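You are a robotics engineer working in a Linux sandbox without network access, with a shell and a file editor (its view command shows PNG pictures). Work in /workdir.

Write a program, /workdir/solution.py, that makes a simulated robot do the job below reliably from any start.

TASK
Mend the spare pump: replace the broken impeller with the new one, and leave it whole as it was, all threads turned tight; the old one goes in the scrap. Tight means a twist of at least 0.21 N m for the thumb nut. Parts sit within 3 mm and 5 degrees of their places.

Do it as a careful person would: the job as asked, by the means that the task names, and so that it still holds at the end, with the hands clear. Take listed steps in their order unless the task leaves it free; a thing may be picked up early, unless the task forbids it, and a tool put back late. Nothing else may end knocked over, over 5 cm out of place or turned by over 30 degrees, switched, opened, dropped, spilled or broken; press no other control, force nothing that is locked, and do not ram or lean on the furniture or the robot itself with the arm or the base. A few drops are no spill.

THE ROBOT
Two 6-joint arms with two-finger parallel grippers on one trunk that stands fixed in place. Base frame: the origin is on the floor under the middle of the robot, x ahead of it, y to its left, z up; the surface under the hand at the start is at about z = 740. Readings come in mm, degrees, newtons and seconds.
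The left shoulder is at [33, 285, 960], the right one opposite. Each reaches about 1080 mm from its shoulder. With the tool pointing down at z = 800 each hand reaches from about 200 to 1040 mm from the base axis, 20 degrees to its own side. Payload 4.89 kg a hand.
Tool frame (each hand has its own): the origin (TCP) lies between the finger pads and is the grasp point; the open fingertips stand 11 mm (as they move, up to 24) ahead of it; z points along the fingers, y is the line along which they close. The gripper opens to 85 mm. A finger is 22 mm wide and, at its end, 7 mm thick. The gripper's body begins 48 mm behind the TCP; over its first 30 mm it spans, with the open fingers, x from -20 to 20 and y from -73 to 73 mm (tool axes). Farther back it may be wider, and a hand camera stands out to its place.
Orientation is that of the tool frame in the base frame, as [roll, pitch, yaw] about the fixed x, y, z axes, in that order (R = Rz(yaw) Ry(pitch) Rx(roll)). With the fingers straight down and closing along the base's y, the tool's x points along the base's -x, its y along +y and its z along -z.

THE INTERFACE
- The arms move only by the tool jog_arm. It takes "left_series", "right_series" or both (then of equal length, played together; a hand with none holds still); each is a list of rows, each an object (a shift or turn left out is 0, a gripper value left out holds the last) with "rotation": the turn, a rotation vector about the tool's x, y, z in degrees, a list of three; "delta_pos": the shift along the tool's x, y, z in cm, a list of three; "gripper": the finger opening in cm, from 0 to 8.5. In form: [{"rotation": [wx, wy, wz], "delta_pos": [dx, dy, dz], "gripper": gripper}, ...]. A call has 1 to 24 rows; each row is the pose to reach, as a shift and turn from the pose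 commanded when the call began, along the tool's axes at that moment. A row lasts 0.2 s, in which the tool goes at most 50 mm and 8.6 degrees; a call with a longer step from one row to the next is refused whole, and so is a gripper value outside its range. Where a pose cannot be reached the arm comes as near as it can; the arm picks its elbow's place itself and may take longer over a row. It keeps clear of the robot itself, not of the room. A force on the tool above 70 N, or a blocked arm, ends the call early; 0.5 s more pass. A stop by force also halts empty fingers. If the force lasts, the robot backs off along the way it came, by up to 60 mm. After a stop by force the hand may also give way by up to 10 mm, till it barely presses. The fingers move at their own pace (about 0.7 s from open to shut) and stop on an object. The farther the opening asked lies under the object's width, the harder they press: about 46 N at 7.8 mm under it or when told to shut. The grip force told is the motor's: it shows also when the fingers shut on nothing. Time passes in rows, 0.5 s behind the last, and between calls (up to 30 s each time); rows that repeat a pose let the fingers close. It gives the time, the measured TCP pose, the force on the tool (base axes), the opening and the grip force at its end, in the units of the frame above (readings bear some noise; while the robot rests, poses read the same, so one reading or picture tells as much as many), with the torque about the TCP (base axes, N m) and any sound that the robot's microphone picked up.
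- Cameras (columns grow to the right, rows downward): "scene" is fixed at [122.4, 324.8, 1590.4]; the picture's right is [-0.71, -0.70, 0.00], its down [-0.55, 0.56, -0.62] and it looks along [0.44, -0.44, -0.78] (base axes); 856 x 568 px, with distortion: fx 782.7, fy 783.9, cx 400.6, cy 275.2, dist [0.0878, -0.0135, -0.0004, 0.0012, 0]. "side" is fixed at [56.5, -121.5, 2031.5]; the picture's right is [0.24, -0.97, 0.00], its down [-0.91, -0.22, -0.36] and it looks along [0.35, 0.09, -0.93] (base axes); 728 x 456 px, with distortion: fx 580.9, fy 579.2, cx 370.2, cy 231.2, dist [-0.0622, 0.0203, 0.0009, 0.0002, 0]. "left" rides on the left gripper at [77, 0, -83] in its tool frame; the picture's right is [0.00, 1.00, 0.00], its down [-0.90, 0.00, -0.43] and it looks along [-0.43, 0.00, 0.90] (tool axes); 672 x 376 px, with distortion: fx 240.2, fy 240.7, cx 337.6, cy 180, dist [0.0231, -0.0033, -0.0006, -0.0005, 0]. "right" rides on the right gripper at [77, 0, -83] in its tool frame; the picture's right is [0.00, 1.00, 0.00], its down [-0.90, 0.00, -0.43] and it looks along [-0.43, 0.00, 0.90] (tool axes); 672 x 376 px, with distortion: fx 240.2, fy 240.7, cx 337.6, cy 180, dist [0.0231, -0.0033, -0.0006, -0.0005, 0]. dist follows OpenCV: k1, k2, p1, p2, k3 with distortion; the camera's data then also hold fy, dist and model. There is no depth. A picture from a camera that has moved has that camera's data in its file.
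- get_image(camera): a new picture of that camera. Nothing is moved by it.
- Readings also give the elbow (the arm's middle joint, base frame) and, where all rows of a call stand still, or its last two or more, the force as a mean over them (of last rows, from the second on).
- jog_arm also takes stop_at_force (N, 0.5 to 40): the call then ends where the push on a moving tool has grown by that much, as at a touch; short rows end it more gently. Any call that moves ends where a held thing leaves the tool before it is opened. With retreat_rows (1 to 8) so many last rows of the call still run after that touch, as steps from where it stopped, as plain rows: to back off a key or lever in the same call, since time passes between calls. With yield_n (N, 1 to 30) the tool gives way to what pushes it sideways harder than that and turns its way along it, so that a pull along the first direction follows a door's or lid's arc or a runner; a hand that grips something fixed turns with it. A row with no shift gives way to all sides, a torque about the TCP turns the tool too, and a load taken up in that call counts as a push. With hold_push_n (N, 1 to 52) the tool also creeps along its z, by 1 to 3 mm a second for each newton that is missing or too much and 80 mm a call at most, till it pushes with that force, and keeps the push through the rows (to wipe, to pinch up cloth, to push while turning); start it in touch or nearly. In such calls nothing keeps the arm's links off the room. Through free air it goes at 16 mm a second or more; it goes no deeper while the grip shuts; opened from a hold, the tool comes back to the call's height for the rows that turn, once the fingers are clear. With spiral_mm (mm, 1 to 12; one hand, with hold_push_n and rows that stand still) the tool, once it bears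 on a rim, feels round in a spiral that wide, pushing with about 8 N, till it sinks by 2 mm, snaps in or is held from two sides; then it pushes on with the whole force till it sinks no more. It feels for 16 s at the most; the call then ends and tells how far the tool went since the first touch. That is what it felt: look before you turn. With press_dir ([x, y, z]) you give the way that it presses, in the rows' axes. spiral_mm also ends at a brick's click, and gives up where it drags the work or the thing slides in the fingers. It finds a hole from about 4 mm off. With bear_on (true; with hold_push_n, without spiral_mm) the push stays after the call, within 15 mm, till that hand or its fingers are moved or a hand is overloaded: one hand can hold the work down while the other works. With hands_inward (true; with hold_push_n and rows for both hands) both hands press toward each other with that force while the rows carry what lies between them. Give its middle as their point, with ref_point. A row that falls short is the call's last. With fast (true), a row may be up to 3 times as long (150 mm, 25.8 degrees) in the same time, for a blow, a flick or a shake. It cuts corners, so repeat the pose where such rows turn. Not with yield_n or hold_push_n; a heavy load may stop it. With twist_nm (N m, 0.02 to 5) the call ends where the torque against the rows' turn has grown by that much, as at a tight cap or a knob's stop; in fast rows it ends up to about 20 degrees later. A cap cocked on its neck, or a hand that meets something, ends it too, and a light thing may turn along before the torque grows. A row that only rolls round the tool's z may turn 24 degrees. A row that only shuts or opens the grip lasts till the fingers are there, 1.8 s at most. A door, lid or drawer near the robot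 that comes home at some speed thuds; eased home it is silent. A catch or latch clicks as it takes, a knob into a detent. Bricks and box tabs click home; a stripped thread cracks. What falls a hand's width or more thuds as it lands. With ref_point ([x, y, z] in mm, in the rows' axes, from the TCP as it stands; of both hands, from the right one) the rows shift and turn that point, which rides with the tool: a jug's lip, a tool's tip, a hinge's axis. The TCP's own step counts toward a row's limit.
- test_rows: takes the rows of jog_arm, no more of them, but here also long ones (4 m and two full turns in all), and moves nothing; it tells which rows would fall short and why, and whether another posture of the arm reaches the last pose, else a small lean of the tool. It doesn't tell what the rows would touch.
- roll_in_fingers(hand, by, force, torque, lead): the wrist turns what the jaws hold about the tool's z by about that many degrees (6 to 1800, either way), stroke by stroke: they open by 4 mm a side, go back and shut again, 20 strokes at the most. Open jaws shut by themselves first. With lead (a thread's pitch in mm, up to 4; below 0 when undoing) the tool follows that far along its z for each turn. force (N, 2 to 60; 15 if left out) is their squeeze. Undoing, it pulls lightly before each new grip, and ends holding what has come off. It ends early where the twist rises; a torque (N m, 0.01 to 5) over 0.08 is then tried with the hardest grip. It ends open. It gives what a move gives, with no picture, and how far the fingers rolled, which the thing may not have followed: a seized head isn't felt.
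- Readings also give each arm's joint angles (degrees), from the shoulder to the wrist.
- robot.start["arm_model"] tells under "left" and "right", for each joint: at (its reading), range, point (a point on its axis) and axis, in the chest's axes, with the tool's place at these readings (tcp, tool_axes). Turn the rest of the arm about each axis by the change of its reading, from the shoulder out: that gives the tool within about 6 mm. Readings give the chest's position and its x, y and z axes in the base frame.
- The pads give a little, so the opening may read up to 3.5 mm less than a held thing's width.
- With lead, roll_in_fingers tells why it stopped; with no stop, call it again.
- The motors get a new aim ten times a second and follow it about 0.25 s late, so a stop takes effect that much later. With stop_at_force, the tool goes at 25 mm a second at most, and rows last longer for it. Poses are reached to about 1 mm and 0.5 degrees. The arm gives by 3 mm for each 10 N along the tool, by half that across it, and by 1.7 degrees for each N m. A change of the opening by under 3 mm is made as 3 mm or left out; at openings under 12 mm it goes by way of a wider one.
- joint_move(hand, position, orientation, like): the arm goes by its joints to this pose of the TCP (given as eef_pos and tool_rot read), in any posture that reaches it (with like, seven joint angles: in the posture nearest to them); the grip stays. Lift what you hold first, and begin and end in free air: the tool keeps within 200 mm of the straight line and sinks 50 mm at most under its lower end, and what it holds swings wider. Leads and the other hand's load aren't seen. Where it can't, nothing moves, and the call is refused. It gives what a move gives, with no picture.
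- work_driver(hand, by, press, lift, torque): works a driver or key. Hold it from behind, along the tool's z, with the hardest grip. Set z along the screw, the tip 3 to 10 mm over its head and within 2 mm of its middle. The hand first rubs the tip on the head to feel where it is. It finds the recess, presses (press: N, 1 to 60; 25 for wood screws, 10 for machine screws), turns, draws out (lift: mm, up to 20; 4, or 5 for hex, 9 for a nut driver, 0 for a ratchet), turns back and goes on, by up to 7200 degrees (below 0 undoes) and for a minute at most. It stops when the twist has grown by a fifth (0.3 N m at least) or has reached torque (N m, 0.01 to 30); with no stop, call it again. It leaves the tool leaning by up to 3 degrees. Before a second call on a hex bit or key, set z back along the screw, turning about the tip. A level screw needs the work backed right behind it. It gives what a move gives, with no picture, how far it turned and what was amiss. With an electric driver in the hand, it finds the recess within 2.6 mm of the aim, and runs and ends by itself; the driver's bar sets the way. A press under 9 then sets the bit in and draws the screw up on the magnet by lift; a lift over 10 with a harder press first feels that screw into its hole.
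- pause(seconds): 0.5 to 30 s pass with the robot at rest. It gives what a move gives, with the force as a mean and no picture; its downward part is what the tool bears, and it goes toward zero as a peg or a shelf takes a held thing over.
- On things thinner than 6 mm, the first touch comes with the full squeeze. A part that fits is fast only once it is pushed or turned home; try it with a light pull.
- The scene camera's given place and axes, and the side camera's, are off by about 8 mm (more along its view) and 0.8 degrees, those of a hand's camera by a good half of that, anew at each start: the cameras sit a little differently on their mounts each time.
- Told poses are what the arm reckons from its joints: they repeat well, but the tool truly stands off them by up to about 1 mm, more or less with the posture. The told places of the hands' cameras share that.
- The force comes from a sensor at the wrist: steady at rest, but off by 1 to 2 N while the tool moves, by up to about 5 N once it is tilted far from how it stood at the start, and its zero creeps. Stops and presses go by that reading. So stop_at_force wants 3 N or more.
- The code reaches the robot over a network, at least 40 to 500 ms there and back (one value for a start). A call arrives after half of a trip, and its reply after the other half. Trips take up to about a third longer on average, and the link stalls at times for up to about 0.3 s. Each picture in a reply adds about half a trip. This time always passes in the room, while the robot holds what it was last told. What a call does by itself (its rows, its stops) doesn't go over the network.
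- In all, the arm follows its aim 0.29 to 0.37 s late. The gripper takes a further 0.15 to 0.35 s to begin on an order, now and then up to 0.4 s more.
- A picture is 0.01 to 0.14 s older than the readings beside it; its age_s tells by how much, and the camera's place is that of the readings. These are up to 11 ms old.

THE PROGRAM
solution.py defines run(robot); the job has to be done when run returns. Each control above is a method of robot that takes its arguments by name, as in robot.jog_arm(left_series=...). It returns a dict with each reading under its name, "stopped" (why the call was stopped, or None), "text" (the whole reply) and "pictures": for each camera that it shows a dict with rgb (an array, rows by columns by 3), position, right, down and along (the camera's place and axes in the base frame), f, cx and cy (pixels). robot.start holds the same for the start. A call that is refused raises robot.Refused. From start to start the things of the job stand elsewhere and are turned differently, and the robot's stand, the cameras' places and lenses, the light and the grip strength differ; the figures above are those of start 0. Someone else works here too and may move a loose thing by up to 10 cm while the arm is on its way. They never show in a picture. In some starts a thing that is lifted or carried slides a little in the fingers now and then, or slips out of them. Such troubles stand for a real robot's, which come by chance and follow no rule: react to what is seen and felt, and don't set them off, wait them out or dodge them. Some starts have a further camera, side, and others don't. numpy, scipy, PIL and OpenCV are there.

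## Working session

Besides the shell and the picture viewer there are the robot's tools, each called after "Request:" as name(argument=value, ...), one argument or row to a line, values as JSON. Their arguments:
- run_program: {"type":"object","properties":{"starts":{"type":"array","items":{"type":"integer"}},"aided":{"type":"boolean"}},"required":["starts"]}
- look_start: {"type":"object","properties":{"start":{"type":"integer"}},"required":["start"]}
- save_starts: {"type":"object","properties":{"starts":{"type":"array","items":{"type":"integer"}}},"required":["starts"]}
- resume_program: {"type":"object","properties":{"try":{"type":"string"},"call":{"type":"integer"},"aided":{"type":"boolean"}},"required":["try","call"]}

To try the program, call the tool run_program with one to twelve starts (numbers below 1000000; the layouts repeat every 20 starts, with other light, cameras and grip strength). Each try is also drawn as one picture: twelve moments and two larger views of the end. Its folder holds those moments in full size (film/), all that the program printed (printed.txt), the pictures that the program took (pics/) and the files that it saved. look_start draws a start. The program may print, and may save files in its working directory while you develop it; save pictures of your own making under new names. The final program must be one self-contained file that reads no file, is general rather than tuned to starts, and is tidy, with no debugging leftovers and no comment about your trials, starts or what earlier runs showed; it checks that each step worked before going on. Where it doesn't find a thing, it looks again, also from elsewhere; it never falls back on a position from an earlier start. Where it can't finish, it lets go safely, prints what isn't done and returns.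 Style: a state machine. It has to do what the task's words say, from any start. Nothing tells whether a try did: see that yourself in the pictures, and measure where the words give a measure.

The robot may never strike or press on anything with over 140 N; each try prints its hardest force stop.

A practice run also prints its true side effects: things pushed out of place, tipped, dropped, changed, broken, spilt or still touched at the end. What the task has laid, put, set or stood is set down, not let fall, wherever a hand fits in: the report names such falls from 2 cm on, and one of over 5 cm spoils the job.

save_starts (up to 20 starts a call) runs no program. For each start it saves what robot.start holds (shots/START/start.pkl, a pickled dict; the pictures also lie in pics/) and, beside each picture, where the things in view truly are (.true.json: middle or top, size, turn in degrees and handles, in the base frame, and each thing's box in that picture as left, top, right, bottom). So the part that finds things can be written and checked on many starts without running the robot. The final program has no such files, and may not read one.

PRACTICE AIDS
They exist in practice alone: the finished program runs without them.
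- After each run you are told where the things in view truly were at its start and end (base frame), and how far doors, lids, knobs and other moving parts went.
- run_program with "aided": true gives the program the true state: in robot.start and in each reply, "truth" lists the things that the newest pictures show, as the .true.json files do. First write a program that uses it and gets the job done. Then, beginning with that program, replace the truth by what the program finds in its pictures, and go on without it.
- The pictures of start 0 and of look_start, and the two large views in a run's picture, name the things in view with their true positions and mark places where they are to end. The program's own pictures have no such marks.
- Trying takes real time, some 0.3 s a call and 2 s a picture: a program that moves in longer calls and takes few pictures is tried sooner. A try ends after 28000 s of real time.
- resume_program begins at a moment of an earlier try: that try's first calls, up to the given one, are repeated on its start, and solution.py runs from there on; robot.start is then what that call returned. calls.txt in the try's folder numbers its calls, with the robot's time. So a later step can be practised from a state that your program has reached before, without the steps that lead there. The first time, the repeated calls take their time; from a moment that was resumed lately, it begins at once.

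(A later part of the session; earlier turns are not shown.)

```bash
cd /workdir && cat src/60_job.py
```

```text
# ---------------------------------------------------------------- the job

class Mender:
    """The state machine. Each state is a method that returns the next one."""

    def __init__(self, robot):
        self.robot = robot
        self.hand, self.idle = Hand(robot, 'left'), Hand(robot, 'right')
        self.mount = np.eye(4)
        self.pump = self.table = self.tray = None
        self.parts, self.jobs = [], []
        self.part = self.goal = self.hold = self.spot = None
        self.setbacks = 0

    def run(self):
        state = self.find_pump
        while state:
            try:
                state = state()
            except Trouble as trouble:
                state = self.recover(trouble)

    # ------------------------------------------------------------ seeing

    def look(self):
        picture = self.robot.get_image(camera='left')['pictures']['left']
        return View(picture, self.hand.pose, self.hand.opening, self.mount)

    def look_from(self, x, y, height, yaw=0.0, pitch=0.0):
        """A picture from this place, counted from the pump's foot."""
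        self.travel(frame(self.pump[:3, 3] + [x, y, height], spin(z=yaw) @ spin(y=-pitch)))
        return self.look()

    def has_colour(self, part, view, pose):
        """Whether the thing at this pose has the part's colour, against that of the table."""
        probes = {id(NUT): ring(7, 34), id(STRAINER): ring(15, 24), id(COVER): ring(40, 5),
                  id(IMPELLER): ring(22, 8), id(TRAY): ring(47, TRAY_FLOOR)}[id(part.kind)]
        colour = view.colour(carry(pose, probes))
        warm, green = chroma(colour) - chroma(self.table.colour)
        if part.kind is NUT:
            return warm > 0.5 and green > 0
        if part.kind is TRAY:
            return warm > 0.6 and green < -0.2
        if part.kind is IMPELLER:
            return (warm > 0.7) == (part is self.old)
        return warm < 0.7

    def sight(self, part, view, centre, reach, foot=None):
        """The part's pose if this view shows it standing upright near centre, or None."""
        kind, found = part.kind, []
        foot = self.pump[2, 3] if foot is None else foot
        for guess in scan(view, kind.shape, foot, centre, reach, kind.yaws):
            pose, quality = refine([view], kind.shape, guess, (4, 4, 0.5, 0, 0, 6 if kind.period else 0))
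            taken = any(other is not part and other.kind is kind and other.where != 'hand'
                        and norm(other.pose[:3, 3] - pose[:3, 3]) < 10 for other in self.parts)
            if quality > 0.45 and not taken and self.has_colour(part, view, pose):
                found.append((quality, pose))
        if not found:
            return None
        pose = max(found, key=lambda item: item[0])[1]
        yaw = yaw_of(part.pose) + (wrap(yaw_of(pose) - yaw_of(part.pose), kind.period) if kind.period else 0)
        return upright(pose[:3, 3], yaw)

    def search(self, part):
        """Looks for a thing on the table, first where it was and then all round the pump."""
        x, y = part.pose[:2, 3] - self.pump[:2, 3]
        looks = [(x + 40, y, 250, 140)] + [(x, y, 330, 260) for x, y in
                                           ((-40, 170), (-70, 0), (-20, -180), (120, 170), (100, -180), (130, 0))]
        for x, y, height, reach in looks:
            view = self.look_from(x, y, height)
            pose = self.sight(part, view, self.pump[:2, 3] + [x - 40, y], reach)
            if pose is not None:
                part.pose = pose
                return True
        return False

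    def gauge(self):
        """Measures how the part lies in the fingers."""
        kind, view = self.part.kind, self.look()
        leeway = (3, 1, 3, 1, 3, 6 if kind.period else 0)
        best = refine([view], kind.shape, self.hold, leeway, held=True)
        for step in [(x, 0, z, 0, pitch, yaw) for x, z in ((0, 0), (0, -4), (3, 0), (-3, 0)) for pitch in (0, 9, -9)
                     for yaw in ((0, 8, -8) if kind.period else (0,))][1:]:
            other = refine([view], kind.shape, nudged(self.hold, np.array(step, float)), leeway, held=True)
            if other[1] > best[1] + 0.03:
                best = other
        if best[1] < 0.35:
            return False
        self.hold = best[0]
        return True

    def height_off_seat(self, part):
        """How far above its seat the part is seen to lie, or None if it is not seen there."""
        view = self.look()
        fits = [refine([view], part.kind.shape, raised(part.seat, z), (1, 1, 4, 0, 0, 1 if part.kind.period else 0))
                for z in np.arange(0, part.kind.entry + 2, 4)]
        pose, quality = max(fits, key=lambda fit: fit[1])
        return pose[2, 3] - part.seat[2, 3] if quality > 0.35 and apart(pose, part.seat) < 3 else None

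    # ------------------------------------------------------------ planning and moving

    def obstacles(self, but):
        things = [self.tray] + [part for part in self.parts if part.where == 'table']
        return pump_columns(self.pump) + [c for thing in things if thing is not but for c in columns_of(thing.kind, thing.pose)]

    def hand_room(self, pose, opening, columns, shifts=np.zeros((1, 3))):
        """The gap round the hand at this pose, for each shift of it."""
        balls = hand_balls(opening)
        centres = carry(pose, balls[:, :3]) + shifts[:, None]
        unknown = (self.table.at(self.table.headroom, centres) - balls[:, 3]).min(-1)
        return np.minimum(gaps(centres, balls[:, 3], columns), np.maximum(unknown, -10) / 3 + 9)

    def best_hand(self, poses, opening, but):
        """Of these hand poses, each with its cost, the one that has room and keeps the camera on the near side."""
        columns, (low, high) = self.obstacles(but), self.hand.yaw_range(poses[0][0][:3, 3])

        def merit(item):
            pose, cost = item
            yaw = yaw_of(pose)
            reachable = low < yaw < high or low < yaw - 360 < high
            return min(self.hand_room(pose, opening, columns)[0], 18) - 0.04 * abs(yaw) - cost - 100 * (not reachable)
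        return max(poses, key=merit)[0]

    def grasp_pose(self, part):
        kind = part.kind
        place = part.pose[:3, 3] + [0, 0, kind.grip]
        if part.where == 'seat':
            return upright(place, yaw_of(self.pump) + (kind.holds[0] if kind.holds else 0))
        if kind.holds:
            poses = [(upright(place, yaw_of(part.pose) + hold + half), 0.1 * abs(hold))
                     for hold in kind.holds for half in (0, 180)]
        else:
            poses = [(upright(place, yaw), 0) for yaw in range(-180, 180, 15)]
        return self.best_hand(poses, kind.opening, part)

    def map_table(self):
        self.table = TableMap([self.look_from(-70, -20, 340), self.look_from(-70, 170, 340)], self.pump)

    def choose_spot(self):
        """A free spot for the part in hand that leaves room for the larger ones still to be laid out."""
        waiting = [part for part, goal in self.jobs if goal == 'table']
        columns = self.obstacles(self.part)
        places = self.table.places[::2, ::2][self.table.room[::2, ::2] > 20]
        places = np.c_[places, np.full(len(places), self.pump[2, 3])]
        places = places[(norm(places[:, :2], axis=1) > 265) & (apart_from(places, self.pump) < 300)]
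        for part in sorted(waiting, key=lambda part: (-part.kind.radius, part is not self.part)):
            kind, turn = part.kind, upright([0, 0, 0], yaw_of(self.pump))
            circles = np.array(kind.footprint, float)
            centres = places[:, None] + carry(turn, np.outer(circles[:, 0], [0, 1, 0]))
            radii = np.maximum(circles[:, 1], 28 if kind is NUT else 0)
            free = (self.table.at(self.table.room, centres) - radii).min(-1)
            free = np.minimum(free, gaps(centres, radii, [(x, y, 2000, r) for x, y, _, r in columns]))
            hand = upright([0, 0, kind.grip], yaw_of(self.pump) + (kind.holds[0] if kind.holds else 0))
            room = self.hand_room(hand, kind.opening, columns, places)
            offset = places - self.pump[:3, 3]
            merit = np.minimum(free, 28) + np.minimum(room, 18) - 0.04 * norm(offset, axis=1)
            merit -= 0.2 * np.maximum(offset[:, 0] - 30, 0) + 0.3 * np.maximum(-offset[:, 1] - 90, 0)
            merit -= 100 * ((free < 2) | (room < 4))
            if not len(merit) or merit.max() < -50:
                if part is self.part:
                    raise Trouble(f'there is no room for the {part.name}')
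                continue
            spot = upright(places[merit.argmax()], yaw_of(self.pump))
            if part is self.part:
                return spot
            columns += columns_of(kind, spot)

    def safe_height(self):
        return self.pump[2, 3] + PUMP.height + (15 + self.part.kind.grip if self.hold is not None else 45)

    def travel(self, goal, opening=None, yaw=None):
        """Goes up, across and down to a pose."""
        hand, step = self.hand, 45 if self.hold is None else 30
        level = self.safe_height()
        if apart(hand.aim, goal) > 10 or abs(wrap(yaw_of(goal) - hand.yaw)) > 15:
            if hand.aim[2, 3] < level - 2:
                hand.go(raised(hand.aim, level - hand.aim[2, 3]), step)
            if goal[2, 3] < level:
                hand.go(raised(goal, level - goal[2, 3]), step, opening, yaw)
        hand.go(goal, step, opening, yaw)

    def let_go(self):
        hand = self.hand
        hand.set_fingers(self.part.kind.opening)
        self.hold = None
        hand.go(raised(hand.aim, 32), 11)

    def carried(self):
        """The held part's pose."""
        return self.hand.pose @ self.hold

    def level_hold(self):
        """The hold, without a tilt so small that it is likely an error of measure."""
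        return self.hold if tilt_of(self.hold) > 3.5 else upright(self.hold[:3, 3], yaw_of(self.hold))

    # ------------------------------------------------------------ states: getting ready

    def find_pump(self):
        self.idle.go(upright([380, -520, max(self.idle.aim[2, 3], 1120)]))
        for x, y in ((470, 20), (470, 220), (670, 20), (380, -150), (670, 220)):
            self.hand.go(upright([x, y, TABLE + 420]), opening=85)
            view = self.look()
            fits = [refine([view], PUMP.shape, guess, (5, 5, 6, 0, 0, 5), (5, 4, 3, 2, 1.5))
                    for guess in scan(view, PUMP.shape, TABLE, (x, y), 170, PUMP.yaws)]
            pose, quality = max(fits, key=lambda fit: fit[1])
            if quality > 0.45:
                self.pump = upright([*pose[:2, 3], TABLE], wrap(yaw_of(pose), 180))
                return self.calibrate
        raise Trouble('the pump is not to be seen')

    def calibrate(self):
        """Finds the pump's pose and the camera's seat on the hand together, from views all round the pump."""
        views, poses = [], []
        for place in ((0, 0, 330, 0), (-60, 0, 240, 0, 25), (0, 0, 245, 85), (0, 0, 245, -160), (0, 0, 245, -80),
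                      (0, 0, 245, 0)):
            view = self.look_from(*place)
            guess = scan(view, PUMP.shape, TABLE, self.pump[:2, 3], 30, yaw_of(self.pump) + np.array([0, 3, -3]), 1)[0]
            fits = [refine([view], PUMP.shape, raised(guess, z), (8, 8, 8, 0.5, 0.5, 3), (5, 4, 3, 2, 1.5))
                    for z in (0, 7, -7)]
            pose, quality = max(fits, key=lambda fit: fit[1])
            if quality > 0.4:
                views.append(view)
                poses.append(pose)
        if len(views) < 4:
            raise Trouble('the pump was not seen well enough')
        self.mount, self.pump = bundle(views, poses, self.pump)
        if min(Match(view, PUMP.shape, self.pump, 2).quality() for view in views) < 0.35:
            raise Trouble('the views of the pump disagree')
        return self.survey

    def survey(self):
        def seated(name, kind, y=0.0):
            seat = self.pump @ frame([0, y, kind.seat])
            return Part(name, kind, seat, seat)
        self.nuts = [seated('left thumb nut', NUT, STUD), seated('right thumb nut', NUT, -STUD)]
        stack = self.nuts + [seated('strainer', STRAINER), seated('cover', COVER)]
        self.old = seated('broken impeller', IMPELLER)
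        self.new = Part('new impeller', IMPELLER, upright(self.pump[:3, 3] + [0, 170, 0]), self.old.seat, 'table')
        self.tray = Part('scrap tray', TRAY, upright(self.pump[:3, 3] + [0, -170, 0]), where='table')
        self.parts = stack + [self.old, self.new]
        self.jobs = [(part, 'table') for part in stack] + [(self.old, 'scrap'), (self.new, 'seat')]
        self.jobs += [(part, 'seat') for part in reversed(stack)] + [(nut, 'tight') for nut in reversed(self.nuts)]
        self.map_table()
        for thing in (self.new, self.tray):
            if not self.search(thing):
                raise Trouble(f'the {thing.name} is not to be seen')
        return self.next_job

    def next_job(self):
        if not self.jobs:
            return self.finish
        self.part, self.goal = self.jobs[0]
        if self.goal == 'tight':
            return self.tighten
        if self.goal == 'table':
            self.map_table()
            self.spot = self.choose_spot()
        return self.grasp if self.part.where == 'seat' else self.locate

    def job_done(self):
        print(f'{self.part.name}: {self.goal}')
        self.jobs.pop(0)
        return self.next_job

    # ------------------------------------------------------------ states: taking a part

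    def locate(self):
        """Finds the part on the table and hovers over it until it is seen to lie still."""
        part = self.part
        if not self.search(part):
            raise Trouble(f'the {part.name} is not to be seen')
        part.where = 'table'
        for _ in range(6):
            self.travel(raised(self.grasp_pose(part), 36), part.kind.opening)
            before, seen = part.pose, self.sight(part, self.look(), part.pose[:2, 3], 120)
            if seen is None:
                raise Trouble(f'the {part.name} is no longer where it was')
            part.pose = seen
            if apart(before, seen) < 3 and abs(wrap(yaw_of(before) - yaw_of(seen))) < 4:
                return self.grasp
        raise Trouble(f'the {part.name} does not lie still')

    def grasp(self):
        hand, part, kind = self.hand, self.part, self.part.kind
        pose = self.grasp_pose(part)
        self.travel(raised(pose, 30), kind.opening)
        if hand.feel(pose, 4, 5) and hand.pose[2, 3] > pose[2, 3] + 2:
            raise Trouble(f'the fingers met something over the {part.name}')
        if part.where == 'seat' and kind is NUT:
            return self.unscrew
        hand.set_fingers(0)
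        if abs(hand.opening - kind.width) > 3:
            raise Trouble(f'the fingers did not close on the {part.name}')
        hand.held_width, self.hold = hand.opening, inv(hand.pose) @ part.pose
        return self.lift

    def unscrew(self):
        """Turns the nut stroke by stroke, until a light pull shows that it is off its thread."""
        hand, part = self.hand, self.part
        low, high = self.stroke()
        for _ in range(16):
            hand.roll(low, NUT.opening)
            slack = hand.force[2]
            hand.roll(high, NUT.width - 8, then_rise=PULL, rest=3)
            if abs(hand.opening - NUT.width) > 3:
                raise Trouble(f'the fingers did not close on the {part.name}')
            if hand.force[2] > slack - 4:
                hand.held_width, self.hold = hand.opening, upright([0, 0, -NUT.grip])
                return self.lift
            hand.move(raised(hand.aim, (high - low) / 360 * PITCH - PULL))
        raise Trouble(f'the {part.name} does not come off')

    def stroke(self):
        low, high = self.hand.yaw_range(self.part.seat[:3, 3])
        return max(low, -165), min(high, 115)

    def lift(self):
        hand, part = self.hand, self.part
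        pull = part.kind.entry + 6 if part.where == 'seat' else 12
        part.where = 'hand'
        if not hand.move(raised(hand.aim, pull), 3):
            raise Trouble(f'the {part.name} is stuck')
        return {'table': self.lay_down, 'scrap': self.scrap, 'seat': self.fit}[self.goal]

    # ------------------------------------------------------------ states: putting a part away

    def set_down(self, spot):
        """Stands the held part on this spot."""
        hand, part, kind = self.hand, self.part, self.part.kind
        self.travel(raised(hand.aim, max(self.safe_height() - hand.aim[2, 3], 0)))
        if kind.period:
            yaw = yaw_of(self.carried())
            spots = [upright(spot[:3, 3], yaw + wrap(yaw_of(spot) - yaw, kind.period))]
        else:
            spots = [upright(spot[:3, 3], yaw) for yaw in range(-180, 180, 15)]
        pose = self.best_hand([(spot @ inv(self.level_hold()), 0) for spot in spots], kind.opening, self.tray)
        spot = pose @ self.level_hold()
        self.travel(raised(pose, 45))
        self.gauge()
        pose = spot @ inv(self.level_hold())
        hand.go(raised(pose, 45))
        if hand.feel(raised(pose, 7), 5, 4):
            raise Trouble(f'something is in the way of the {part.name}')
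        if not hand.feel(raised(pose, -8), 1.2, 3):
            raise Trouble(f'nothing bears the {part.name}')
        part.pose = upright([*self.carried()[:2, 3], spot[2, 3]], yaw_of(spot))
        self.let_go()

    def lay_down(self):
        part = self.part
        self.set_down(self.spot)
        part.where = 'table'
        seen = self.sight(part, self.look(), part.pose[:2, 3], 30)
        if seen is not None:
            part.pose = seen
        return self.job_done

    def scrap(self):
        part, tray = self.part, self.tray
        self.travel(raised(self.hand.aim, max(self.safe_height() - self.hand.aim[2, 3], 0)))
        if not self.search(tray):
            raise Trouble('the scrap tray is not to be seen')
        self.set_down(raised(tray.pose, TRAY_FLOOR))
        part.where = 'scrap'
        self.travel(raised(self.hand.aim, 60))
        view = self.look()
        seen, seen_tray = self.sight(part, view, part.pose[:2, 3], 100, part.pose[2, 3]), self.sight(tray, view, tray.pose[:2, 3], 100)
        if seen is None or seen_tray is None or apart(seen, seen_tray) > 32:
            part.where = 'lost'
            raise Trouble('the broken impeller is not in the tray')
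        return self.job_done

    # ------------------------------------------------------------ states: putting a part into the pump

    def seat_pose(self):
        """The hand's pose with the held part in its seat."""
        part, hold = self.part, self.level_hold()
        if not part.kind.period:
            return upright(part.seat[:3, 3], yaw_of(hold) + (self.stroke()[1] if part.kind is NUT else 0)) @ inv(hold)
        poses = [part.seat @ upright([0, 0, 0], half) @ inv(hold) for half in (0, 180)]
        return min(poses, key=lambda pose: abs(yaw_of(pose)))

    def fit(self):
        hand, part, kind = self.hand, self.part, self.part.kind
        self.travel(raised(self.seat_pose(), kind.entry + 16))
        for x, y in ((0, 0), (0, 0), (0.9, 0), (-0.9, 0), (0, 0.9), (0, -0.9), (1.8, 0), (-1.8, 0)):
            if not self.gauge():
                raise Trouble(f'the {part.name} is not seen in the fingers')
            pose = nudged(self.seat_pose(), np.array([x, y, 0, 0, 0, 0]))
            hand.go(raised(pose, kind.entry + 5), 8)
            if self.enter(pose):
                break
            hand.go(raised(hand.aim, pose[2, 3] + kind.entry + 16 - hand.aim[2, 3]), 6)
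        else:
            raise Trouble(f'the {part.name} does not go in')
        part.pose = part.seat
        if kind is NUT:
            return self.screw_on
        if kind is IMPELLER:
            return self.press_home
        part.where = 'seat'
        self.let_go()
        return self.check_seat

    def enter(self, pose):
        """Lowers the part onto its studs or shaft. True if it went on."""
        hand, kind = self.hand, self.part.kind
        if kind is IMPELLER:
            hand.feel(raised(pose, 12), 1.2, 5)
            return self.carried()[2, 3] - self.part.seat[2, 3] < kind.entry - 3.5
        hand.feel(raised(pose, -4), 1.2, 4)
        return self.carried()[2, 3] - self.part.seat[2, 3] < (kind.entry - 1.2 if kind is NUT else 2)

    def press_home(self):
        hand, part = self.hand, self.part
        slack, pose = hand.force[2], self.seat_pose()
        for _ in range(14):
            hand.move(raised(hand.aim, -3), 1.5, rest=2)
            push, left = hand.force[2] - slack, hand.pose[2, 3] - pose[2, 3]
            if push > 46:
                break
        hand.move(raised(hand.aim, max(hand.pose[2, 3] - hand.aim[2, 3], 0)), 4)
        part.where = 'seat'
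        self.let_go()
        return self.check_seat

    def check_seat(self):
        self.travel(upright(self.part.seat[:3, 3] + [0, 0, self.part.kind.grip + 32], yaw_of(self.pump)))
        height = self.height_off_seat(self.part)
        if height is None or height > 2:
            self.part.where = 'lost'
            raise Trouble(f'the {self.part.name} is not in its seat')
        return self.job_done

    def screw_on(self):
        """Turns the nut down until it meets the strainer."""
        hand, part = self.hand, self.part
        low, high = self.stroke()
        hand.move(raised(hand.aim, -1.0))
        hand.held_width, self.hold, part.where = None, None, 'seat'
        for _ in range(16):
            if not hand.roll(low, NUT.width - 8, twist_nm=0.12):
                break
            hand.set_fingers(NUT.opening)
            height = max(hand.aim[2, 3] - (high - low) / 360 * PITCH, part.seat[2, 3] + NUT.grip)
            hand.go(upright([*part.seat[:2, 3], height], hand.yaw))
            hand.roll(high)
        else:
            raise Trouble(f'the {part.name} does not turn home')
        self.let_go()
        return self.check_seat

    def tighten(self):
        hand, part = self.hand, self.part
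        low, high = self.stroke()
        pose = upright(part.seat[:3, 3] + [0, 0, NUT.grip], 60)
        self.travel(raised(pose, 30), NUT.opening)
        hand.feel(pose, 4, 5)
        slack, twists = hand.twist, []
        hand.set_fingers(0)
        while hand.yaw > low + 5 and sum(twist > TWIST for twist in twists) < 3:
            hand.roll(hand.yaw - 4, rest=2)
            twists.append(hand.twist - slack)
        self.let_go()
        if sorted(twists)[-3] < 0.25:
            raise Trouble(f'the {part.name} does not get tight')
        return self.job_done

    # ------------------------------------------------------------ states: ending

    def finish(self):
        self.look_from(-20, 0, 330)
        print('The pump is mended.')

    def recover(self, trouble):
        print(f'Setback: {trouble}.')
        self.setbacks += 1
        if self.setbacks > 6 or self.part is None:
            return None
        if isinstance(trouble, Slipped):
            self.part.pose = upright([*self.carried()[:2, 3], self.pump[2, 3]], yaw_of(self.carried()))
            self.hold, self.part.where = None, 'lost'
        if self.hold is not None:
            return None
        self.hand.set_fingers(self.part.kind.opening)
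        self.hand.go(raised(self.hand.aim, 40), 10)
        return self.grasp if self.part.where == 'seat' else self.locate


def run(robot):
    Mender(robot).run()
```

```bash
cd /workdir && cat dev/spy.py dev/vt.py dev/mk.sh; ls runs | tail -30; ls dev shots
```

```text
# ================= development harness (not part of the final program) =================
import pickle, traceback, builtins
_LOG = open('dev.txt', 'w')
def note(*a):
    builtins.print(*a, file=_LOG, flush=True)
def r1(a): return np.round(np.asarray(a, float), 1).tolist()
def show(T): return f'{r1(T[:3, 3])} yaw {yaw_of(T):.1f} tilt {tilt_of(T):.1f}'
_NAMES = ('nut', 'impeller', 'cover', 'strainer', 'tray')
class Spy:
    def __init__(s, robot):
        s._r = robot; s.start = robot.start; s.Refused = robot.Refused; s.n = 0; s.truth = []; s.time = 0; s.rel = None; s.prev = None; s.m = None; s.p = None; s.see(robot.start)
    def near(s, kind, p):
        c = [t for t in s.truth if kind in t['name'] and 'centre' in t]
        return min(c, key=lambda t: norm(np.array(t['centre']) - p)) if c else None
    def see(s, r):
        if 'truth' in r: s.truth = [t for t in r['truth'] if any(n in t['name'] for n in _NAMES) and 'centre' in t]
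        if 'left_eef_pos' not in r: return
        s.time = r['time']; p = s.p = np.array(r['left_eef_pos'])
        if r['stopped'] and 'changed by' not in r['stopped'] and 'torque grew' not in r['stopped']: note('   ##', s.n, r['time'], r['stopped'], p)
        if r.get('heard'): note('   ## heard', s.n, r['time'], r['heard'])
    def __getattr__(s, name):
        def f(**kw):
            r = getattr(s._r, name)(**kw); s.n += 1; s.see(r)
            if name == 'jog_arm' and s.m is not None and s.m.verbose and 'left_series' in kw:
                t = s.near('nut' if s.m.part is None else s.m.key(s.m.part), s.p)
                note('      .', s.n, r['time'], r['left_eef_pos'], 'yaw %.1f' % (wrap(r['left_tool_rot'][2] - 180)), 'F', r['left_wrist_force'], 'T', r['left_torque'][2], 'w', r['left_grip_width'], 'g', r['left_finger_force'], 'STOP' if r['stopped'] else '', t and (t['centre'], t['yaw'], t['tilt']))
            return r
        return f
class Dev(Mender):
    verbose = True
    def __init__(s, robot):
        super().__init__(robot); robot.m = s; s.shots = []; s.state = ''
    def key(s, part): return {'left thumb nut': 'nut', 'right thumb nut': 'nut', 'strainer': 'strainer', 'cover': 'cover'}.get(part.name, part.name)
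    def true(s, part, p):
        t = s.robot.near(s.key(part), p)
        return t and (t['centre'], t['yaw'], t['tilt'])
    def look(s):
        v = super().look(); import inspect
        s.shots.append(dict(n=s.robot.n, state=s.state, by=[f.function for f in inspect.stack()[1:4]], part=s.part and s.part.name, hand=s.hand.pose, opening=s.hand.opening, mount=s.mount, truth=s.robot.truth, pump=s.pump, hold=s.hold, pose=s.part and s.part.pose))
        pickle.dump(s.shots, open('shots.pkl', 'wb'))
        return v
    def sight(s, part, *a, **k):
        p = super().sight(part, *a, **k)
        note('   sight', len(s.shots) - 1, part.name, p is not None and show(p), 'true', s.true(part, (part.pose if p is None else p)[:3, 3]))
        return p
    def gauge(s):
        ok = super().gauge(); c = s.carried()
        note('   gauge', len(s.shots) - 1, ok, s.part.name, show(s.hold), 'w', s.hand.opening, '=> centre', r1(carry(c, [0, 0, s.part.kind.height / 2])), 'yaw %.1f' % yaw_of(c), 'true', s.true(s.part, c[:3, 3]))
        return ok
    def height_off_seat(s, part):
        h = super().height_off_seat(part); note('   off seat', len(s.shots) - 1, h, s.true(part, part.seat[:3, 3])); return h
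    def enter(s, pose):
        ok = super().enter(pose); note('   enter', s.part.name, ok, 'rel seat', r1(s.carried()[:3, 3] - s.part.seat[:3, 3])); return ok
    def recover(s, trouble):
        note('!! SETBACK', s.robot.n, s.robot.time, s.state, s.part and s.part.name, trouble, [(t['name'], t['centre'], t['yaw'], t['tilt']) for t in s.robot.truth])
        return super().recover(trouble)
    def run(s):
        for name in [n for n in STATES if hasattr(s, n)]:
            def wrapped(name=name, f=getattr(s, name)):
                s.state = name; note(f'{s.robot.n} {s.robot.time} {name} {s.part and s.part.name}')
                out = f()
                if name == 'calibrate': note('   pump', show(s.pump), 'mount', r1(s.mount[:3, 3]), np.round(Rotation.from_matrix(s.mount[:3, :3]).as_rotvec(degrees=True), 2), 'true', s.robot.near('cover', s.pump[:3, 3]))
                if name == 'next_job' and s.goal == 'table': note('   spot', r1(s.spot[:2, 3] - s.pump[:2, 3]))
                return out
            setattr(s, name, wrapped)
        super().run()
STATES = 'find_pump calibrate survey next_job locate grasp unscrew lift lay_down scrap fit press_home check_seat screw_on tighten finish'.split()
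def run(robot):
    try: Dev(Spy(robot)).run()
    except Exception:
        note(traceback.format_exc()); print(traceback.format_exc()[-600:])
import sys, json, pickle, glob, time, os
sys.path.insert(0, '/workdir/dev')
from PIL import Image
from cam import load
for f in sorted(glob.glob('/workdir/src/*.py')): exec(compile(open(f).read(), f, 'exec'))
_cache = {}
def shots(run):
    if run not in _cache:
        S = pickle.load(open(f'/workdir/runs/{run}/shots.pkl', 'rb'))
        files = sorted([f for f in glob.glob(f'/workdir/runs/{run}/pics/*_left.png')], key=lambda f: int(os.path.basename(f).split('_')[0]))[1:]
        for i, (s, f) in enumerate(zip(S, files)): s['file'] = f; s['i'] = i; s['run'] = run
        _cache[run] = [s for s in S if 'file' in s]
    return _cache[run]
def view_of(s, mount=None):
    return View(load(s['file']), s['hand'], s['opening'], s['mount'] if mount is None else mount)
def r1(a, n=1): return np.round(np.asarray(a, float), n).tolist()
def show(T): return f'{r1(T[:3, 3])} yaw {yaw_of(T):.1f} tilt {tilt_of(T):.1f}'
def draw(view, items, zoom=3, half=None, size=None, label='', gain=True):
    im = view.rgb.copy()
    if gain: im = 255 * (im / 255) ** 0.7
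    im = cv2.resize(im.clip(0, 255).astype(np.uint8), None, fx=zoom, fy=zoom, interpolation=cv2.INTER_CUBIC)
    cs, _ = cv2.findContours(cv2.resize((view.clear < .5).astype(np.uint8), None, fx=zoom, fy=zoom, interpolation=cv2.INTER_NEAREST), cv2.RETR_LIST, cv2.CHAIN_APPROX_NONE)
    cv2.drawContours(im, cs, -1, (255, 0, 255), 1)
    mid = None
    for shape, pose in items:
        m = Match(view, shape, pose, 2)
        if not len(m.points): continue
        px = view.project(carry(pose, m.points))
        if mid is None: mid = (px.max(0) + px.min(0)) / 2; ext = (px.max(0) - px.min(0)).max() / 2
        for p, w, o in zip(px, m.weight, m.offset):
            q = w * np.exp(-.5 * (o / .9) ** 2)
            cv2.circle(im, tuple(np.round((p + .5) * zoom - .5).astype(int)), 1, (0, 255, 0) if q > .5 else (255, 0, 0), -1)
    if size:
        if mid is None: mid, ext = np.array([336, 188]), 150
        h = int((half or ext + 12) * zoom); im = cv2.getRectSubPix(im, (2 * h, 2 * h), tuple(float(a) for a in mid * zoom)); im = cv2.resize(im, (size, size), interpolation=cv2.INTER_AREA if 2 * h > size else cv2.INTER_CUBIC)
    cv2.putText(im, label, (3, 13), 0, .45, (255, 255, 0), 1)
    return im
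def sheet(ims, cols, out='/workdir/v/a.png'):
    while len(ims) % cols: ims.append(np.zeros_like(ims[0]))
    Image.fromarray(np.vstack([np.hstack(ims[i:i + cols]) for i in range(0, len(ims), cols)])).save(out)
NOM = np.array([[6e-4, -.9029, -.4298, 76.1], [1, 1.4e-3, -1.5e-3, .1], [1.9e-3, -.4298, .9029, -82.2], [0, 0, 0, 1]])
def old_view(path, opening, mount=np.eye(4)):
    c = load(path)
    told = frame(c['position'], np.array([c['right'], c['down'], c['along']]).T)
    return View(c, told @ inv(NOM) @ frame(turn=np.diag([-1., 1, -1])), opening, mount)
#!/bin/bash
cd /workdir; cat src/*.py > solution.py
[ "$1" = dev ] && cat dev/spy.py >> solution.py
[ -n "$2" ] && cat "$2" >> solution.py
python3 -c "import ast;ast.parse(open('solution.py').read())" && python3 -c "exec(open('solution.py').read().replace(\"open('dev.txt', 'w')\",'None'))" && wc -l solution.py
008_start0
009_start1
009_start2
009_start3
009_start4
010_start0
010_start1
010_start2
010_start3
010_start4
010_start5
010_start6
010_start7
010_start8
010_start9
011_start0
011_start5
012_start11
012_start14
012_start15
012_start17
012_start19
012_start3
012_start4
012_start9
013_start0
014_start0
015_start0
016_start0
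016_start2
dev:
base.py
cam.py
e1.py
e10.py
e11.py
e12.py
e2.py
e3.py
e4.py
e5.py
e6.py
e7.py
e8.py
e9.py
look1.py
mk.sh
mont.py
spy.py
t1.py
t2.py
t3.py
t4.py
t5.py
vt.py

shots:
0
1
10
11
12
13
14
15
16
17
18
19
2
3
4
5
6
7
8
9
```

View /workdir/start0/pics/000_scene.png

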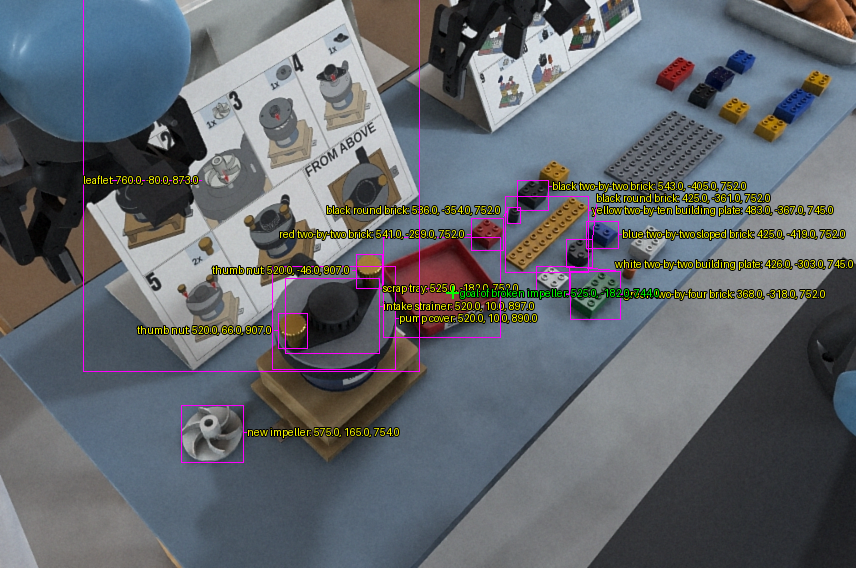

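```bash
cd /workdir && cat runs/016_start0/dev.txt | cut -c1-220 | head -120; cat dev/t5.py
```

```text
0 0.0 find_pump None
      . 2 4.8 [470.1, 19.4, 1159.5] yaw 0.0 F [0.3, -0.2, 0.2] T -0.01 w 85.0 g 0.1  ([520.0, 66.0, 907.0], -90.0, 0)
3 4.8 calibrate None
      . 4 7.3 [524.1, 14.5, 1069.9] yaw 0.0 F [0.5, 0.0, 0.1] T -0.01 w 85.0 g 0.0  ([520.0, 66.0, 907.0], -90.0, 0)
      . 6 9.6 [464.5, 14.2, 980.1] yaw -0.1 F [-1.0, 0.3, 1.0] T -0.03 w 85.0 g 0.2  ([520.0, 66.0, 907.0], -90.0, 0)
      . 8 13.4 [524.1, 14.2, 985.3] yaw 84.9 F [-0.4, -0.3, 1.0] T -0.01 w 85.0 g 0.1  ([520.0, 66.0, 907.0], -90.0, 0)
      . 10 18.9 [524.1, 14.3, 985.3] yaw -81.0 F [-0.2, 0.0, 0.1] T -0.01 w 85.0 g 0.0  ([520.0, 66.0, 907.0], -90.0, 0)
      . 11 22.0 [523.8, 14.0, 985.1] yaw -159.9 F [0.5, 0.3, -0.1] T -0.01 w 85.0 g 0.0  ([520.0, 66.0, 907.0], -90.0, 0)
      . 13 25.4 [524.0, 14.1, 985.1] yaw -80.0 F [0.3, 0.0, 0.1] T 0.0 w 85.0 g 0.1  ([520.0, 66.0, 907.0], -90.0, 0)
      . 15 28.9 [524.3, 14.4, 985.0] yaw 0.0 F [0.2, -0.3, 0.0] T 0.0 w 85.0 g 0.2  ([520.0, 66.0, 907.0], -90.0, 0)
   pump [519.9, 9.8, 739.8] yaw -0.2 tilt 0.0 mount [-3.3, -2.6, -6.2] [-0.24 -0.29  0.18] true {'name': 'pump cover', 'centre': [520.0, 10.0, 890.0], 'size': [136.0, 136.0, 21.0], 'yaw': -90.0, 'tilt': 0, 'foot_top_z': 
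16 28.9 survey None
      . 17 31.0 [449.7, -10.6, 1080.2] yaw 0.0 F [0.5, 0.0, -0.1] T 0.0 w 85.0 g 0.0  ([520.0, -46.0, 907.0], -90.0, 0)
      . 19 33.4 [449.7, 180.4, 1079.8] yaw 0.0 F [-0.1, -0.2, 0.3] T 0.0 w 85.0 g 0.0  ([520.0, 66.0, 907.0], -90.0, 0)
      . 21 35.6 [559.8, 179.9, 989.3] yaw 0.0 F [-0.3, 0.2, 0.1] T -0.02 w 85.0 g 0.1  ([520.0, 66.0, 907.0], -90.0, 0)
   sight 9 new impeller [575.5, 164.6, 739.6] yaw -0.0 tilt 0.0 true ([575.0, 165.0, 754.0], 178.0, 0)
      . 23 38.7 [559.9, -160.5, 990.0] yaw 0.0 F [0.2, -0.3, 0.1] T -0.02 w 85.0 g 0.0  ([520.0, -46.0, 907.0], -90.0, 0)
   sight 10 scrap tray [524.8, -180.7, 739.7] yaw -17.2 tilt 0.0 true ([525.0, -182.0, 752.0], -107.0, 0)
24 38.7 next_job None
      . 25 41.2 [449.8, -10.0, 1080.0] yaw 0.0 F [0.5, -0.7, 0.2] T -0.01 w 85.0 g 0.1  ([520.0, -46.0, 907.0], -90.0, 0)
      . 27 43.6 [450.0, 179.5, 1079.2] yaw 0.0 F [-0.1, -0.5, 0.1] T -0.01 w 85.0 g 0.1  ([520.0, 66.0, 907.0], -90.0, 0)
   spot [-112.0, -120.0]
28 43.6 grasp left thumb nut
      . 29 45.9 [520.4, 65.5, 968.6] yaw 0.0 F [-0.1, -0.4, 0.5] T -0.01 w 39.5 g 0.1  ([520.0, 66.0, 907.0], -90.0, 0)
      . 30 47.1 [520.2, 65.7, 962.9] yaw 0.0 F [-0.7, -0.1, 0.3] T 0.0 w 39.5 g 0.1  ([520.0, 66.0, 907.0], -90.0, 0)
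      . 31 49.8 [519.6, 66.4, 933.6] yaw 0.0 F [0.0, -0.6, 0.8] T 0.0 w 39.5 g 0.1  ([520.0, 66.0, 907.0], -90.0, 0)
31 49.8 unscrew left thumb nut
      . 32 52.6 [520.2, 65.4, 933.6] yaw -165.1 F [0.0, 0.3, -0.1] T 0.0 w 39.5 g 0.0  ([520.0, 66.0, 907.0], -90.0, 0)
      . 33 57.2 [519.9, 66.5, 934.3] yaw 114.8 F [0.2, -0.6, -5.8] T 0.03 w 26.9 g 35.9  ([520.0, 66.0, 908.0], -170.0, 0)
      . 34 58.3 [519.9, 66.5, 934.3] yaw 114.8 F [-0.6, 0.1, -0.2] T 0.02 w 26.9 g 36.0  ([520.0, 66.0, 908.0], -170.0, 0)
      . 35 62.2 [519.9, 66.1, 934.4] yaw -165.0 F [0.3, 0.4, 0.1] T 0.0 w 39.9 g 0.1  ([520.0, 66.0, 908.0], -170.0, 0)
      . 36 66.8 [520.0, 66.4, 935.5] yaw 114.9 F [-0.7, -0.4, -5.6] T 0.03 w 27.6 g 45.0  ([520.0, 66.0, 909.0], 109.0, 0)
      . 37 67.8 [520.0, 66.4, 935.5] yaw 114.8 F [-1.2, -0.1, 0.1] T 0.03 w 27.6 g 44.8  ([520.0, 66.0, 909.0], 109.0, 0)
      . 38 71.8 [519.9, 66.2, 935.5] yaw -165.1 F [0.2, 0.2, 0.2] T 0.0 w 40.2 g 0.0  ([520.0, 66.0, 909.0], 109.0, 0)
      . 39 76.5 [520.0, 66.3, 936.3] yaw 114.7 F [0.2, -1.0, -6.4] T 0.02 w 28.0 g 44.9  ([520.0, 66.0, 909.0], 29.0, 0)
      . 40 77.5 [520.0, 66.3, 936.3] yaw 114.7 F [-0.5, -0.2, -0.2] T 0.01 w 28.0 g 45.2  ([520.0, 66.0, 909.0], 29.0, 0)
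      . 41 81.6 [519.8, 66.2, 935.9] yaw -165.2 F [0.4, -0.6, -0.2] T -0.01 w 40.2 g 0.0  ([520.0, 66.0, 909.0], 29.0, 0)
      . 42 86.2 [520.0, 66.4, 936.8] yaw 115.1 F [0.6, -0.5, -8.3] T 0.03 w 27.3 g 35.7  ([520.0, 66.0, 910.0], -51.0, 0)
      . 43 87.3 [520.0, 66.4, 936.8] yaw 115.1 F [-0.6, 0.3, 0.2] T 0.01 w 27.3 g 35.6  ([520.0, 66.0, 910.0], -51.0, 0)
      . 44 91.3 [519.7, 66.1, 936.7] yaw -165.1 F [0.4, -0.2, 0.2] T 0.0 w 39.9 g 0.1  ([520.0, 66.0, 910.0], -51.0, 0)
      . 45 95.7 [519.9, 66.8, 937.5] yaw 115.2 F [-2.1, 1.5, -7.1] T 0.03 w 27.6 g 45.0  ([520.0, 66.0, 911.0], -130.0, 0)
      . 46 96.7 [519.9, 66.7, 937.5] yaw 115.1 F [-3.2, 2.5, -0.3] T 0.02 w 27.6 g 45.7  ([520.0, 66.0, 911.0], -131.0, 0)
      . 47 101.2 [520.2, 66.3, 937.6] yaw -165.3 F [0.1, -0.3, 0.1] T -0.01 w 40.2 g 0.1  ([520.0, 66.0, 911.0], -130.0, 0)
      . 48 105.7 [520.0, 66.3, 938.5] yaw 115.0 F [0.0, -0.9, -5.7] T 0.01 w 28.0 g 44.9  ([520.0, 66.0, 912.0], 150.0, 0)
      . 49 106.7 [520.0, 66.3, 938.5] yaw 114.9 F [-0.6, -0.1, 0.0] T 0.02 w 28.0 g 44.8  ([520.0, 66.0, 912.0], 150.0, 0)
      . 50 110.5 [520.1, 66.1, 938.6] yaw -165.3 F [-0.4, -0.9, 0.3] T 0.0 w 40.2 g 0.1  ([520.0, 66.0, 912.0], 150.0, 0)
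      . 51 115.1 [520.0, 66.2, 939.6] yaw 115.0 F [0.5, -0.6, -5.5] T 0.02 w 26.9 g 35.8  ([520.0, 66.0, 912.0], 70.0, 0)
      . 52 116.1 [520.0, 66.2, 939.6] yaw 115.0 F [-0.2, -0.1, 0.3] T 0.02 w 26.9 g 35.7  ([520.0, 66.0, 912.0], 70.0, 0)
      . 53 120.2 [519.9, 66.0, 938.7] yaw -165.1 F [0.5, -0.2, 0.1] T 0.0 w 39.9 g 0.0  ([520.0, 66.0, 912.0], 70.0, 0)
      . 54 124.6 [520.5, 66.1, 942.4] yaw 114.9 F [0.3, -0.6, -0.7] T -0.01 w 27.6 g 44.9  ([520.0, 66.0, 916.0], -10.0, 0)
54 124.6 lift left thumb nut
      . 55 126.5 [520.1, 66.1, 957.6] yaw 114.9 F [-0.1, -0.2, -0.9] T -0.01 w 27.6 g 45.3  ([520.0, 66.0, 931.0], -10.0, 0)
55 126.5 lay_down left thumb nut
      . 56 127.7 [519.9, 66.0, 982.5] yaw 114.9 F [-0.1, -0.4, -1.3] T -0.01 w 27.6 g 45.1  ([520.0, 66.0, 956.0], -10.0, 0)
      . 57 131.7 [408.2, -110.0, 982.7] yaw 0.2 F [0.8, -0.3, -0.4] T 0.0 w 27.6 g 44.5  ([408.0, -110.0, 956.0], -128.0, 0)
      . 58 134.0 [408.0, -110.3, 828.8] yaw -0.2 F [0.3, -0.1, 0.1] T 0.0 w 27.6 g 44.6  ([407.0, -111.0, 802.0], -128.0, 0)
   gauge 13 True left thumb nut [-0.9, -0.3, -43.2] yaw -0.0 tilt 0.6 w 27.6 => centre [407.2, -110.7, 802.6] yaw -0.2 true ([407.0, -111.0, 802.0], -128.0, 0)
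      . 60 135.7 [408.4, -110.1, 828.4] yaw -0.2 F [-0.2, -0.4, 0.0] T 0.0 w 27.6 g 44.0  ([408.0, -110.0, 802.0], -128.0, 0)
      . 61 138.3 [408.7, -110.0, 789.9] yaw -0.2 F [-0.1, 0.3, -0.3] T 0.0 w 27.6 g 44.3  ([408.0, -110.0, 764.0], -128.0, 0)
      . 62 140.8 [408.6, -110.0, 783.1] yaw -0.2 F [0.4, -0.5, 1.4] T 0.0 w 27.6 g 43.9 STOP ([408.0, -110.0, 757.0], -128.0, 0)
      . 63 142.3 [408.6, -110.0, 783.1] yaw -0.2 F [0.6, -0.7, 0.9] T 0.0 w 40.2 g 0.0  ([408.0, -110.0, 757.0], -128.0, 0)
      . 64 144.0 [408.7, -109.8, 814.8] yaw -0.2 F [0.4, -0.2, -0.3] T -0.01 w 40.2 g 0.1  ([408.0, -110.0, 757.0], -128.0, 0)
   sight 14 left thumb nut [408.0, -110.3, 739.9] yaw -0.0 tilt 0.0 true ([408.0, -110.0, 757.0], -128.0, 0)
65 144.0 next_job left thumb nut
      . 66 146.2 [408.3, -109.7, 969.6] yaw -0.2 F [0.2, -0.3, 0.3] T -0.02 w 40.2 g 0.1  ([520.0, -46.0, 907.0], -90.0, 0)
      . 67 148.1 [448.7, -9.9, 1080.3] yaw 0.3 F [0.3, -1.0, -0.1] T -0.01 w 40.2 g 0.1  ([520.0, -46.0, 907.0], -90.0, 0)
      . 69 150.5 [449.2, 179.8, 1079.5] yaw 0.2 F [-0.1, -0.5, 0.1] T -0.01 w 40.2 g 0.0  ([520.0, -46.0, 907.0], -90.0, 0)
   spot [-176.0, 96.0]
70 150.5 grasp right thumb nut
      . 71 153.2 [519.2, -46.2, 969.2] yaw -0.3 F [0.5, -0.1, 0.4] T 0.0 w 40.2 g 0.1  ([520.0, -46.0, 907.0], -90.0, 0)
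      . 72 154.4 [519.3, -46.3, 963.4] yaw -0.3 F [0.1, -0.5, 0.7] T -0.02 w 40.2 g 0.1  ([520.0, -46.0, 907.0], -90.0, 0)
      . 73 157.0 [519.3, -45.9, 933.4] yaw -0.3 F [-0.1, -0.2, 0.9] T 0.0 w 40.2 g 0.2  ([520.0, -46.0, 907.0], -90.0, 0)
73 157.0 unscrew right thumb nut
      . 74 159.8 [519.4, -46.1, 934.0] yaw -165.0 F [0.4, -0.3, 0.1] T -0.01 w 40.2 g 0.0  ([520.0, -46.0, 907.0], -90.0, 0)
      . 75 164.5 [519.8, -45.2, 934.9] yaw 115.2 F [3.0, 1.2, -3.5] T -0.04 w 26.9 g 36.1  ([520.0, -46.0, 908.0], -170.0, 0)
75 164.5 lift right thumb nut
      . 76 166.3 [519.7, -44.9, 938.6] yaw 115.3 F [6.0, -0.6, -28.4] T -0.02 w 26.9 g 36.1  ([520.0, -46.0, 908.0], -170.0, 0)
76 166.3 lay_down right thumb nut
   ## 77 167.4 stopped in row 3 (left hand): the held thing left the tool; the commanded pose is now the measured one [519.4 -46.2 982.7]
      . 77 167.4 [519.4, -46.2, 982.7] yaw 115.1 F [0.4, -0.6, -0.3] T -0.02 w 18.5 g 0.1 STOP ([520.0, -46.0, 908.0], -170.0, 0)
!! SETBACK 77 167.4 lay_down right thumb nut the part left the fingers [('new impeller', [575.0, 165.0, 754.0], 178.0, 0), ('pump cover', [520.0, 10.0, 891.0], -90.0, 0), ('intake strainer', [520.0, 10.0, 897.0], -90.0, 
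      . 78 169.1 [519.4, -45.8, 982.7] yaw 115.0 F [0.3, -0.4, 0.1] T -0.01 w 40.2 g 0.1  ([520.0, -46.0, 908.0], -170.0, 0)
      . 79 170.9 [519.7, -45.8, 1022.5] yaw 115.0 F [0.1, -0.6, 0.1] T -0.02 w 40.2 g 0.0  ([520.0, -46.0, 908.0], -170.0, 0)
79 170.9 locate right thumb nut
      . 80 175.0 [559.6, -46.2, 989.7] yaw 0.0 F [0.1, -0.1, 0.4] T 0.0 w 40.2 g 0.0  ([520.0, -46.0, 908.0], -170.0, 0)
   sight 17 right thumb nut False true ([408.0, -110.0, 757.0], -128.0, 0)
      . 82 177.7 [479.9, 180.0, 1069.7] yaw 0.1 F [0.7, -0.4, 0.6] T 0.0 w 40.2 g 0.0  ([520.0, -46.0, 908.0], -170.0, 0)
   sight 18 right thumb nut False true ([408.0, -110.0, 757.0], -128.0, 0)
      . 84 180.0 [449.6, 9.9, 1069.8] yaw 0.1 F [0.2, 0.3, -0.3] T 0.0 w 40.2 g 0.1  ([520.0, -46.0, 908.0], -170.0, 0)
   sight 19 right thumb nut False true ([408.0, -110.0, 757.0], -128.0, 0)
      . 86 182.4 [499.4, -170.6, 1069.4] yaw 0.1 F [-0.3, 0.2, 0.1] T -0.01 w 40.2 g 0.0  ([520.0, -46.0, 908.0], -170.0, 0)
   sight 20 right thumb nut False true ([408.0, -110.0, 757.0], -128.0, 0)
      . 88 185.6 [640.3, 180.3, 1069.7] yaw 0.1 F [0.8, -0.7, 0.4] T 0.0 w 40.2 g 0.1  ([520.0, -46.0, 908.0], -170.0, 0)
   sight 21 right thumb nut False true ([408.0, -110.0, 757.0], -128.0, 0)
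      . 90 188.8 [618.6, -170.3, 1069.4] yaw 0.1 F [0.3, 0.0, 0.5] T -0.01 w 40.2 g 0.1  ([520.0, -46.0, 908.0], -170.0, 0)
   sight 22 right thumb nut False true ([408.0, -110.0, 757.0], -128.0, 0)
      . 92 191.3 [649.8, 9.7, 1069.2] yaw 0.1 F [0.4, -0.3, 0.7] T -0.01 w 40.2 g 0.0  ([520.0, -46.0, 908.0], -170.0, 0)
   sight 23 right thumb nut False true ([408.0, -110.0, 757.0], -128.0, 0)
!! SETBACK 93 191.3 locate right thumb nut the right thumb nut is not to be seen [('new impeller', [575.0, 165.0, 754.0], 178.0, 0), ('pump cover', [520.0, 10.0, 891.0], -90.0, 0), ('intake strainer', [520.0, 10.0, 897.0
      . 94 192.7 [649.8, 9.4, 1069.1] yaw 0.1 F [0.2, -0.2, 0.4] T -0.01 w 40.2 g 0.2  ([520.0, -46.0, 908.0], -170.0, 0)
      . 95 194.6 [649.9, 9.3, 1109.0] yaw 0.1 F [0.4, -0.4, 0.4] T -0.02 w 40.2 g 0.0  ([520.0, -46.0, 908.0], -170.0, 0)
95 194.6 locate right thumb nut
      . 96 196.6 [559.6, -46.5, 989.9] yaw -0.3 F [0.3, 0.0, 0.3] T 0.0 w 40.2 g 0.1  ([520.0, -46.0, 908.0], -170.0, 0)
   sight 24 right thumb nut False true ([408.0, -110.0, 757.0], -128.0, 0)
      . 98 199.3 [480.6, 180.0, 1070.2] yaw -0.4 F [0.5, -0.5, 0.1] T -0.02 w 40.2 g 0.0  ([520.0, -46.0, 908.0], -170.0, 0)
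   sight 25 right thumb nut False true ([408.0, -110.0, 757.0], -128.0, 0)
      . 100 201.6 [450.3, 10.0, 1070.0] yaw 0.1 F [0.4, 0.3, 0.3] T 0.0 w 40.2 g 0.0  ([520.0, -46.0, 908.0], -170.0, 0)
   sight 26 right thumb nut False true ([408.0, -110.0, 757.0], -128.0, 0)
      . 102 204.2 [499.7, -169.9, 1069.5] yaw 0.1 F [-0.1, 0.0, 0.3] T -0.01 w 40.2 g 0.1  ([520.0, -46.0, 908.0], -170.0, 0)
   sight 27 right thumb nut [567.0, 9.1, 739.8] yaw 115.1 tilt 0.0 true ([520.0, -46.0, 908.0], -170.0, 0)
      . 104 206.7 [567.3, 9.4, 968.9] yaw 0.1 F [0.4, -0.9, -0.4] T -0.01 w 40.2 g 0.1  ([520.0, -46.0, 908.0], -170.0, 0)
   ## 105 208.1 stopped in row 4 (left hand): the force on the tool passed its limit at 70 N (the readings are from after the stop); the commanded pose is now the measured one [567.8   8.8 907.1]
      . 105 208.1 [567.8, 8.8, 907.1] yaw 0.1 F [-0.4, 0.6, 4.1] T -0.01 w 40.2 g 0.4 STOP ([520.0, -46.0, 908.0], -170.0, 0)
!! SETBACK 105 208.1 locate right thumb nut the hand was stopped on its way: stopped in row 4 (left hand): the force on the tool passed its limit at 70 N (the readings are from after the stop); the commanded pose is now 
      . 106 209.1 [567.8, 8.8, 907.1] yaw 0.1 F [-0.2, 0.7, 3.8] T -0.01 w 40.2 g 0.1  ([520.0, -46.0, 908.0], -170.0, 0)
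      . 107 210.9 [567.4, 8.8, 946.1] yaw 0.1 F [0.6, -0.2, 0.3] T -0.01 w 40.2 g 0.0  ([520.0, -46.0, 908.0], -170.0, 0)
107 210.9 locate right thumb nut
      . 108 212.2 [567.4, 8.6, 968.6] yaw 0.1 F [0.3, 0.1, 0.3] T 0.0 w 40.2 g 0.0  ([520.0, -46.0, 908.0], -170.0, 0)
      . 109 213.4 [606.8, 9.0, 989.9] yaw 0.0 F [0.2, -0.3, 0.2] T -0.01 w 40.2 g 0.1  ([520.0, -46.0, 908.0], -170.0, 0)
   sight 28 right thumb nut False true ([520.0, -46.0, 908.0], -170.0, 0)
from vt import *
ims = []
S = shots('016_start2'); P = S[-1]['pump']
for s in S[1:]:
    v = view_of(s)
    g = scan(v, PUMP.shape, TABLE, P[:2, 3], 30, yaw_of(P) + np.array([0, 3, -3]), 1)[0]
    fits = [refine([v], PUMP.shape, raised(g, z), (8, 8, 8, 0.5, 0.5, 3), (5, 4, 3, 2, 1.5)) for z in (0, 7, -7)]
    print(show(g), [(show(p), round(q, 2)) for p, q in fits], v.grain)
    p, q = max(fits, key=lambda f: f[1])
    ims.append(draw(v, [(PUMP.shape, p)], size=480, label='%.2f' % q))
s = shots('016_start0')[27]; v = view_of(s); p = upright([567, 9.1, 739.8]); print(Match(v, NUT.shape, p, 2).quality())
ims.append(draw(v, [(NUT.shape, p)], zoom=6, half=50, size=480))
sheet(ims, 4)
```

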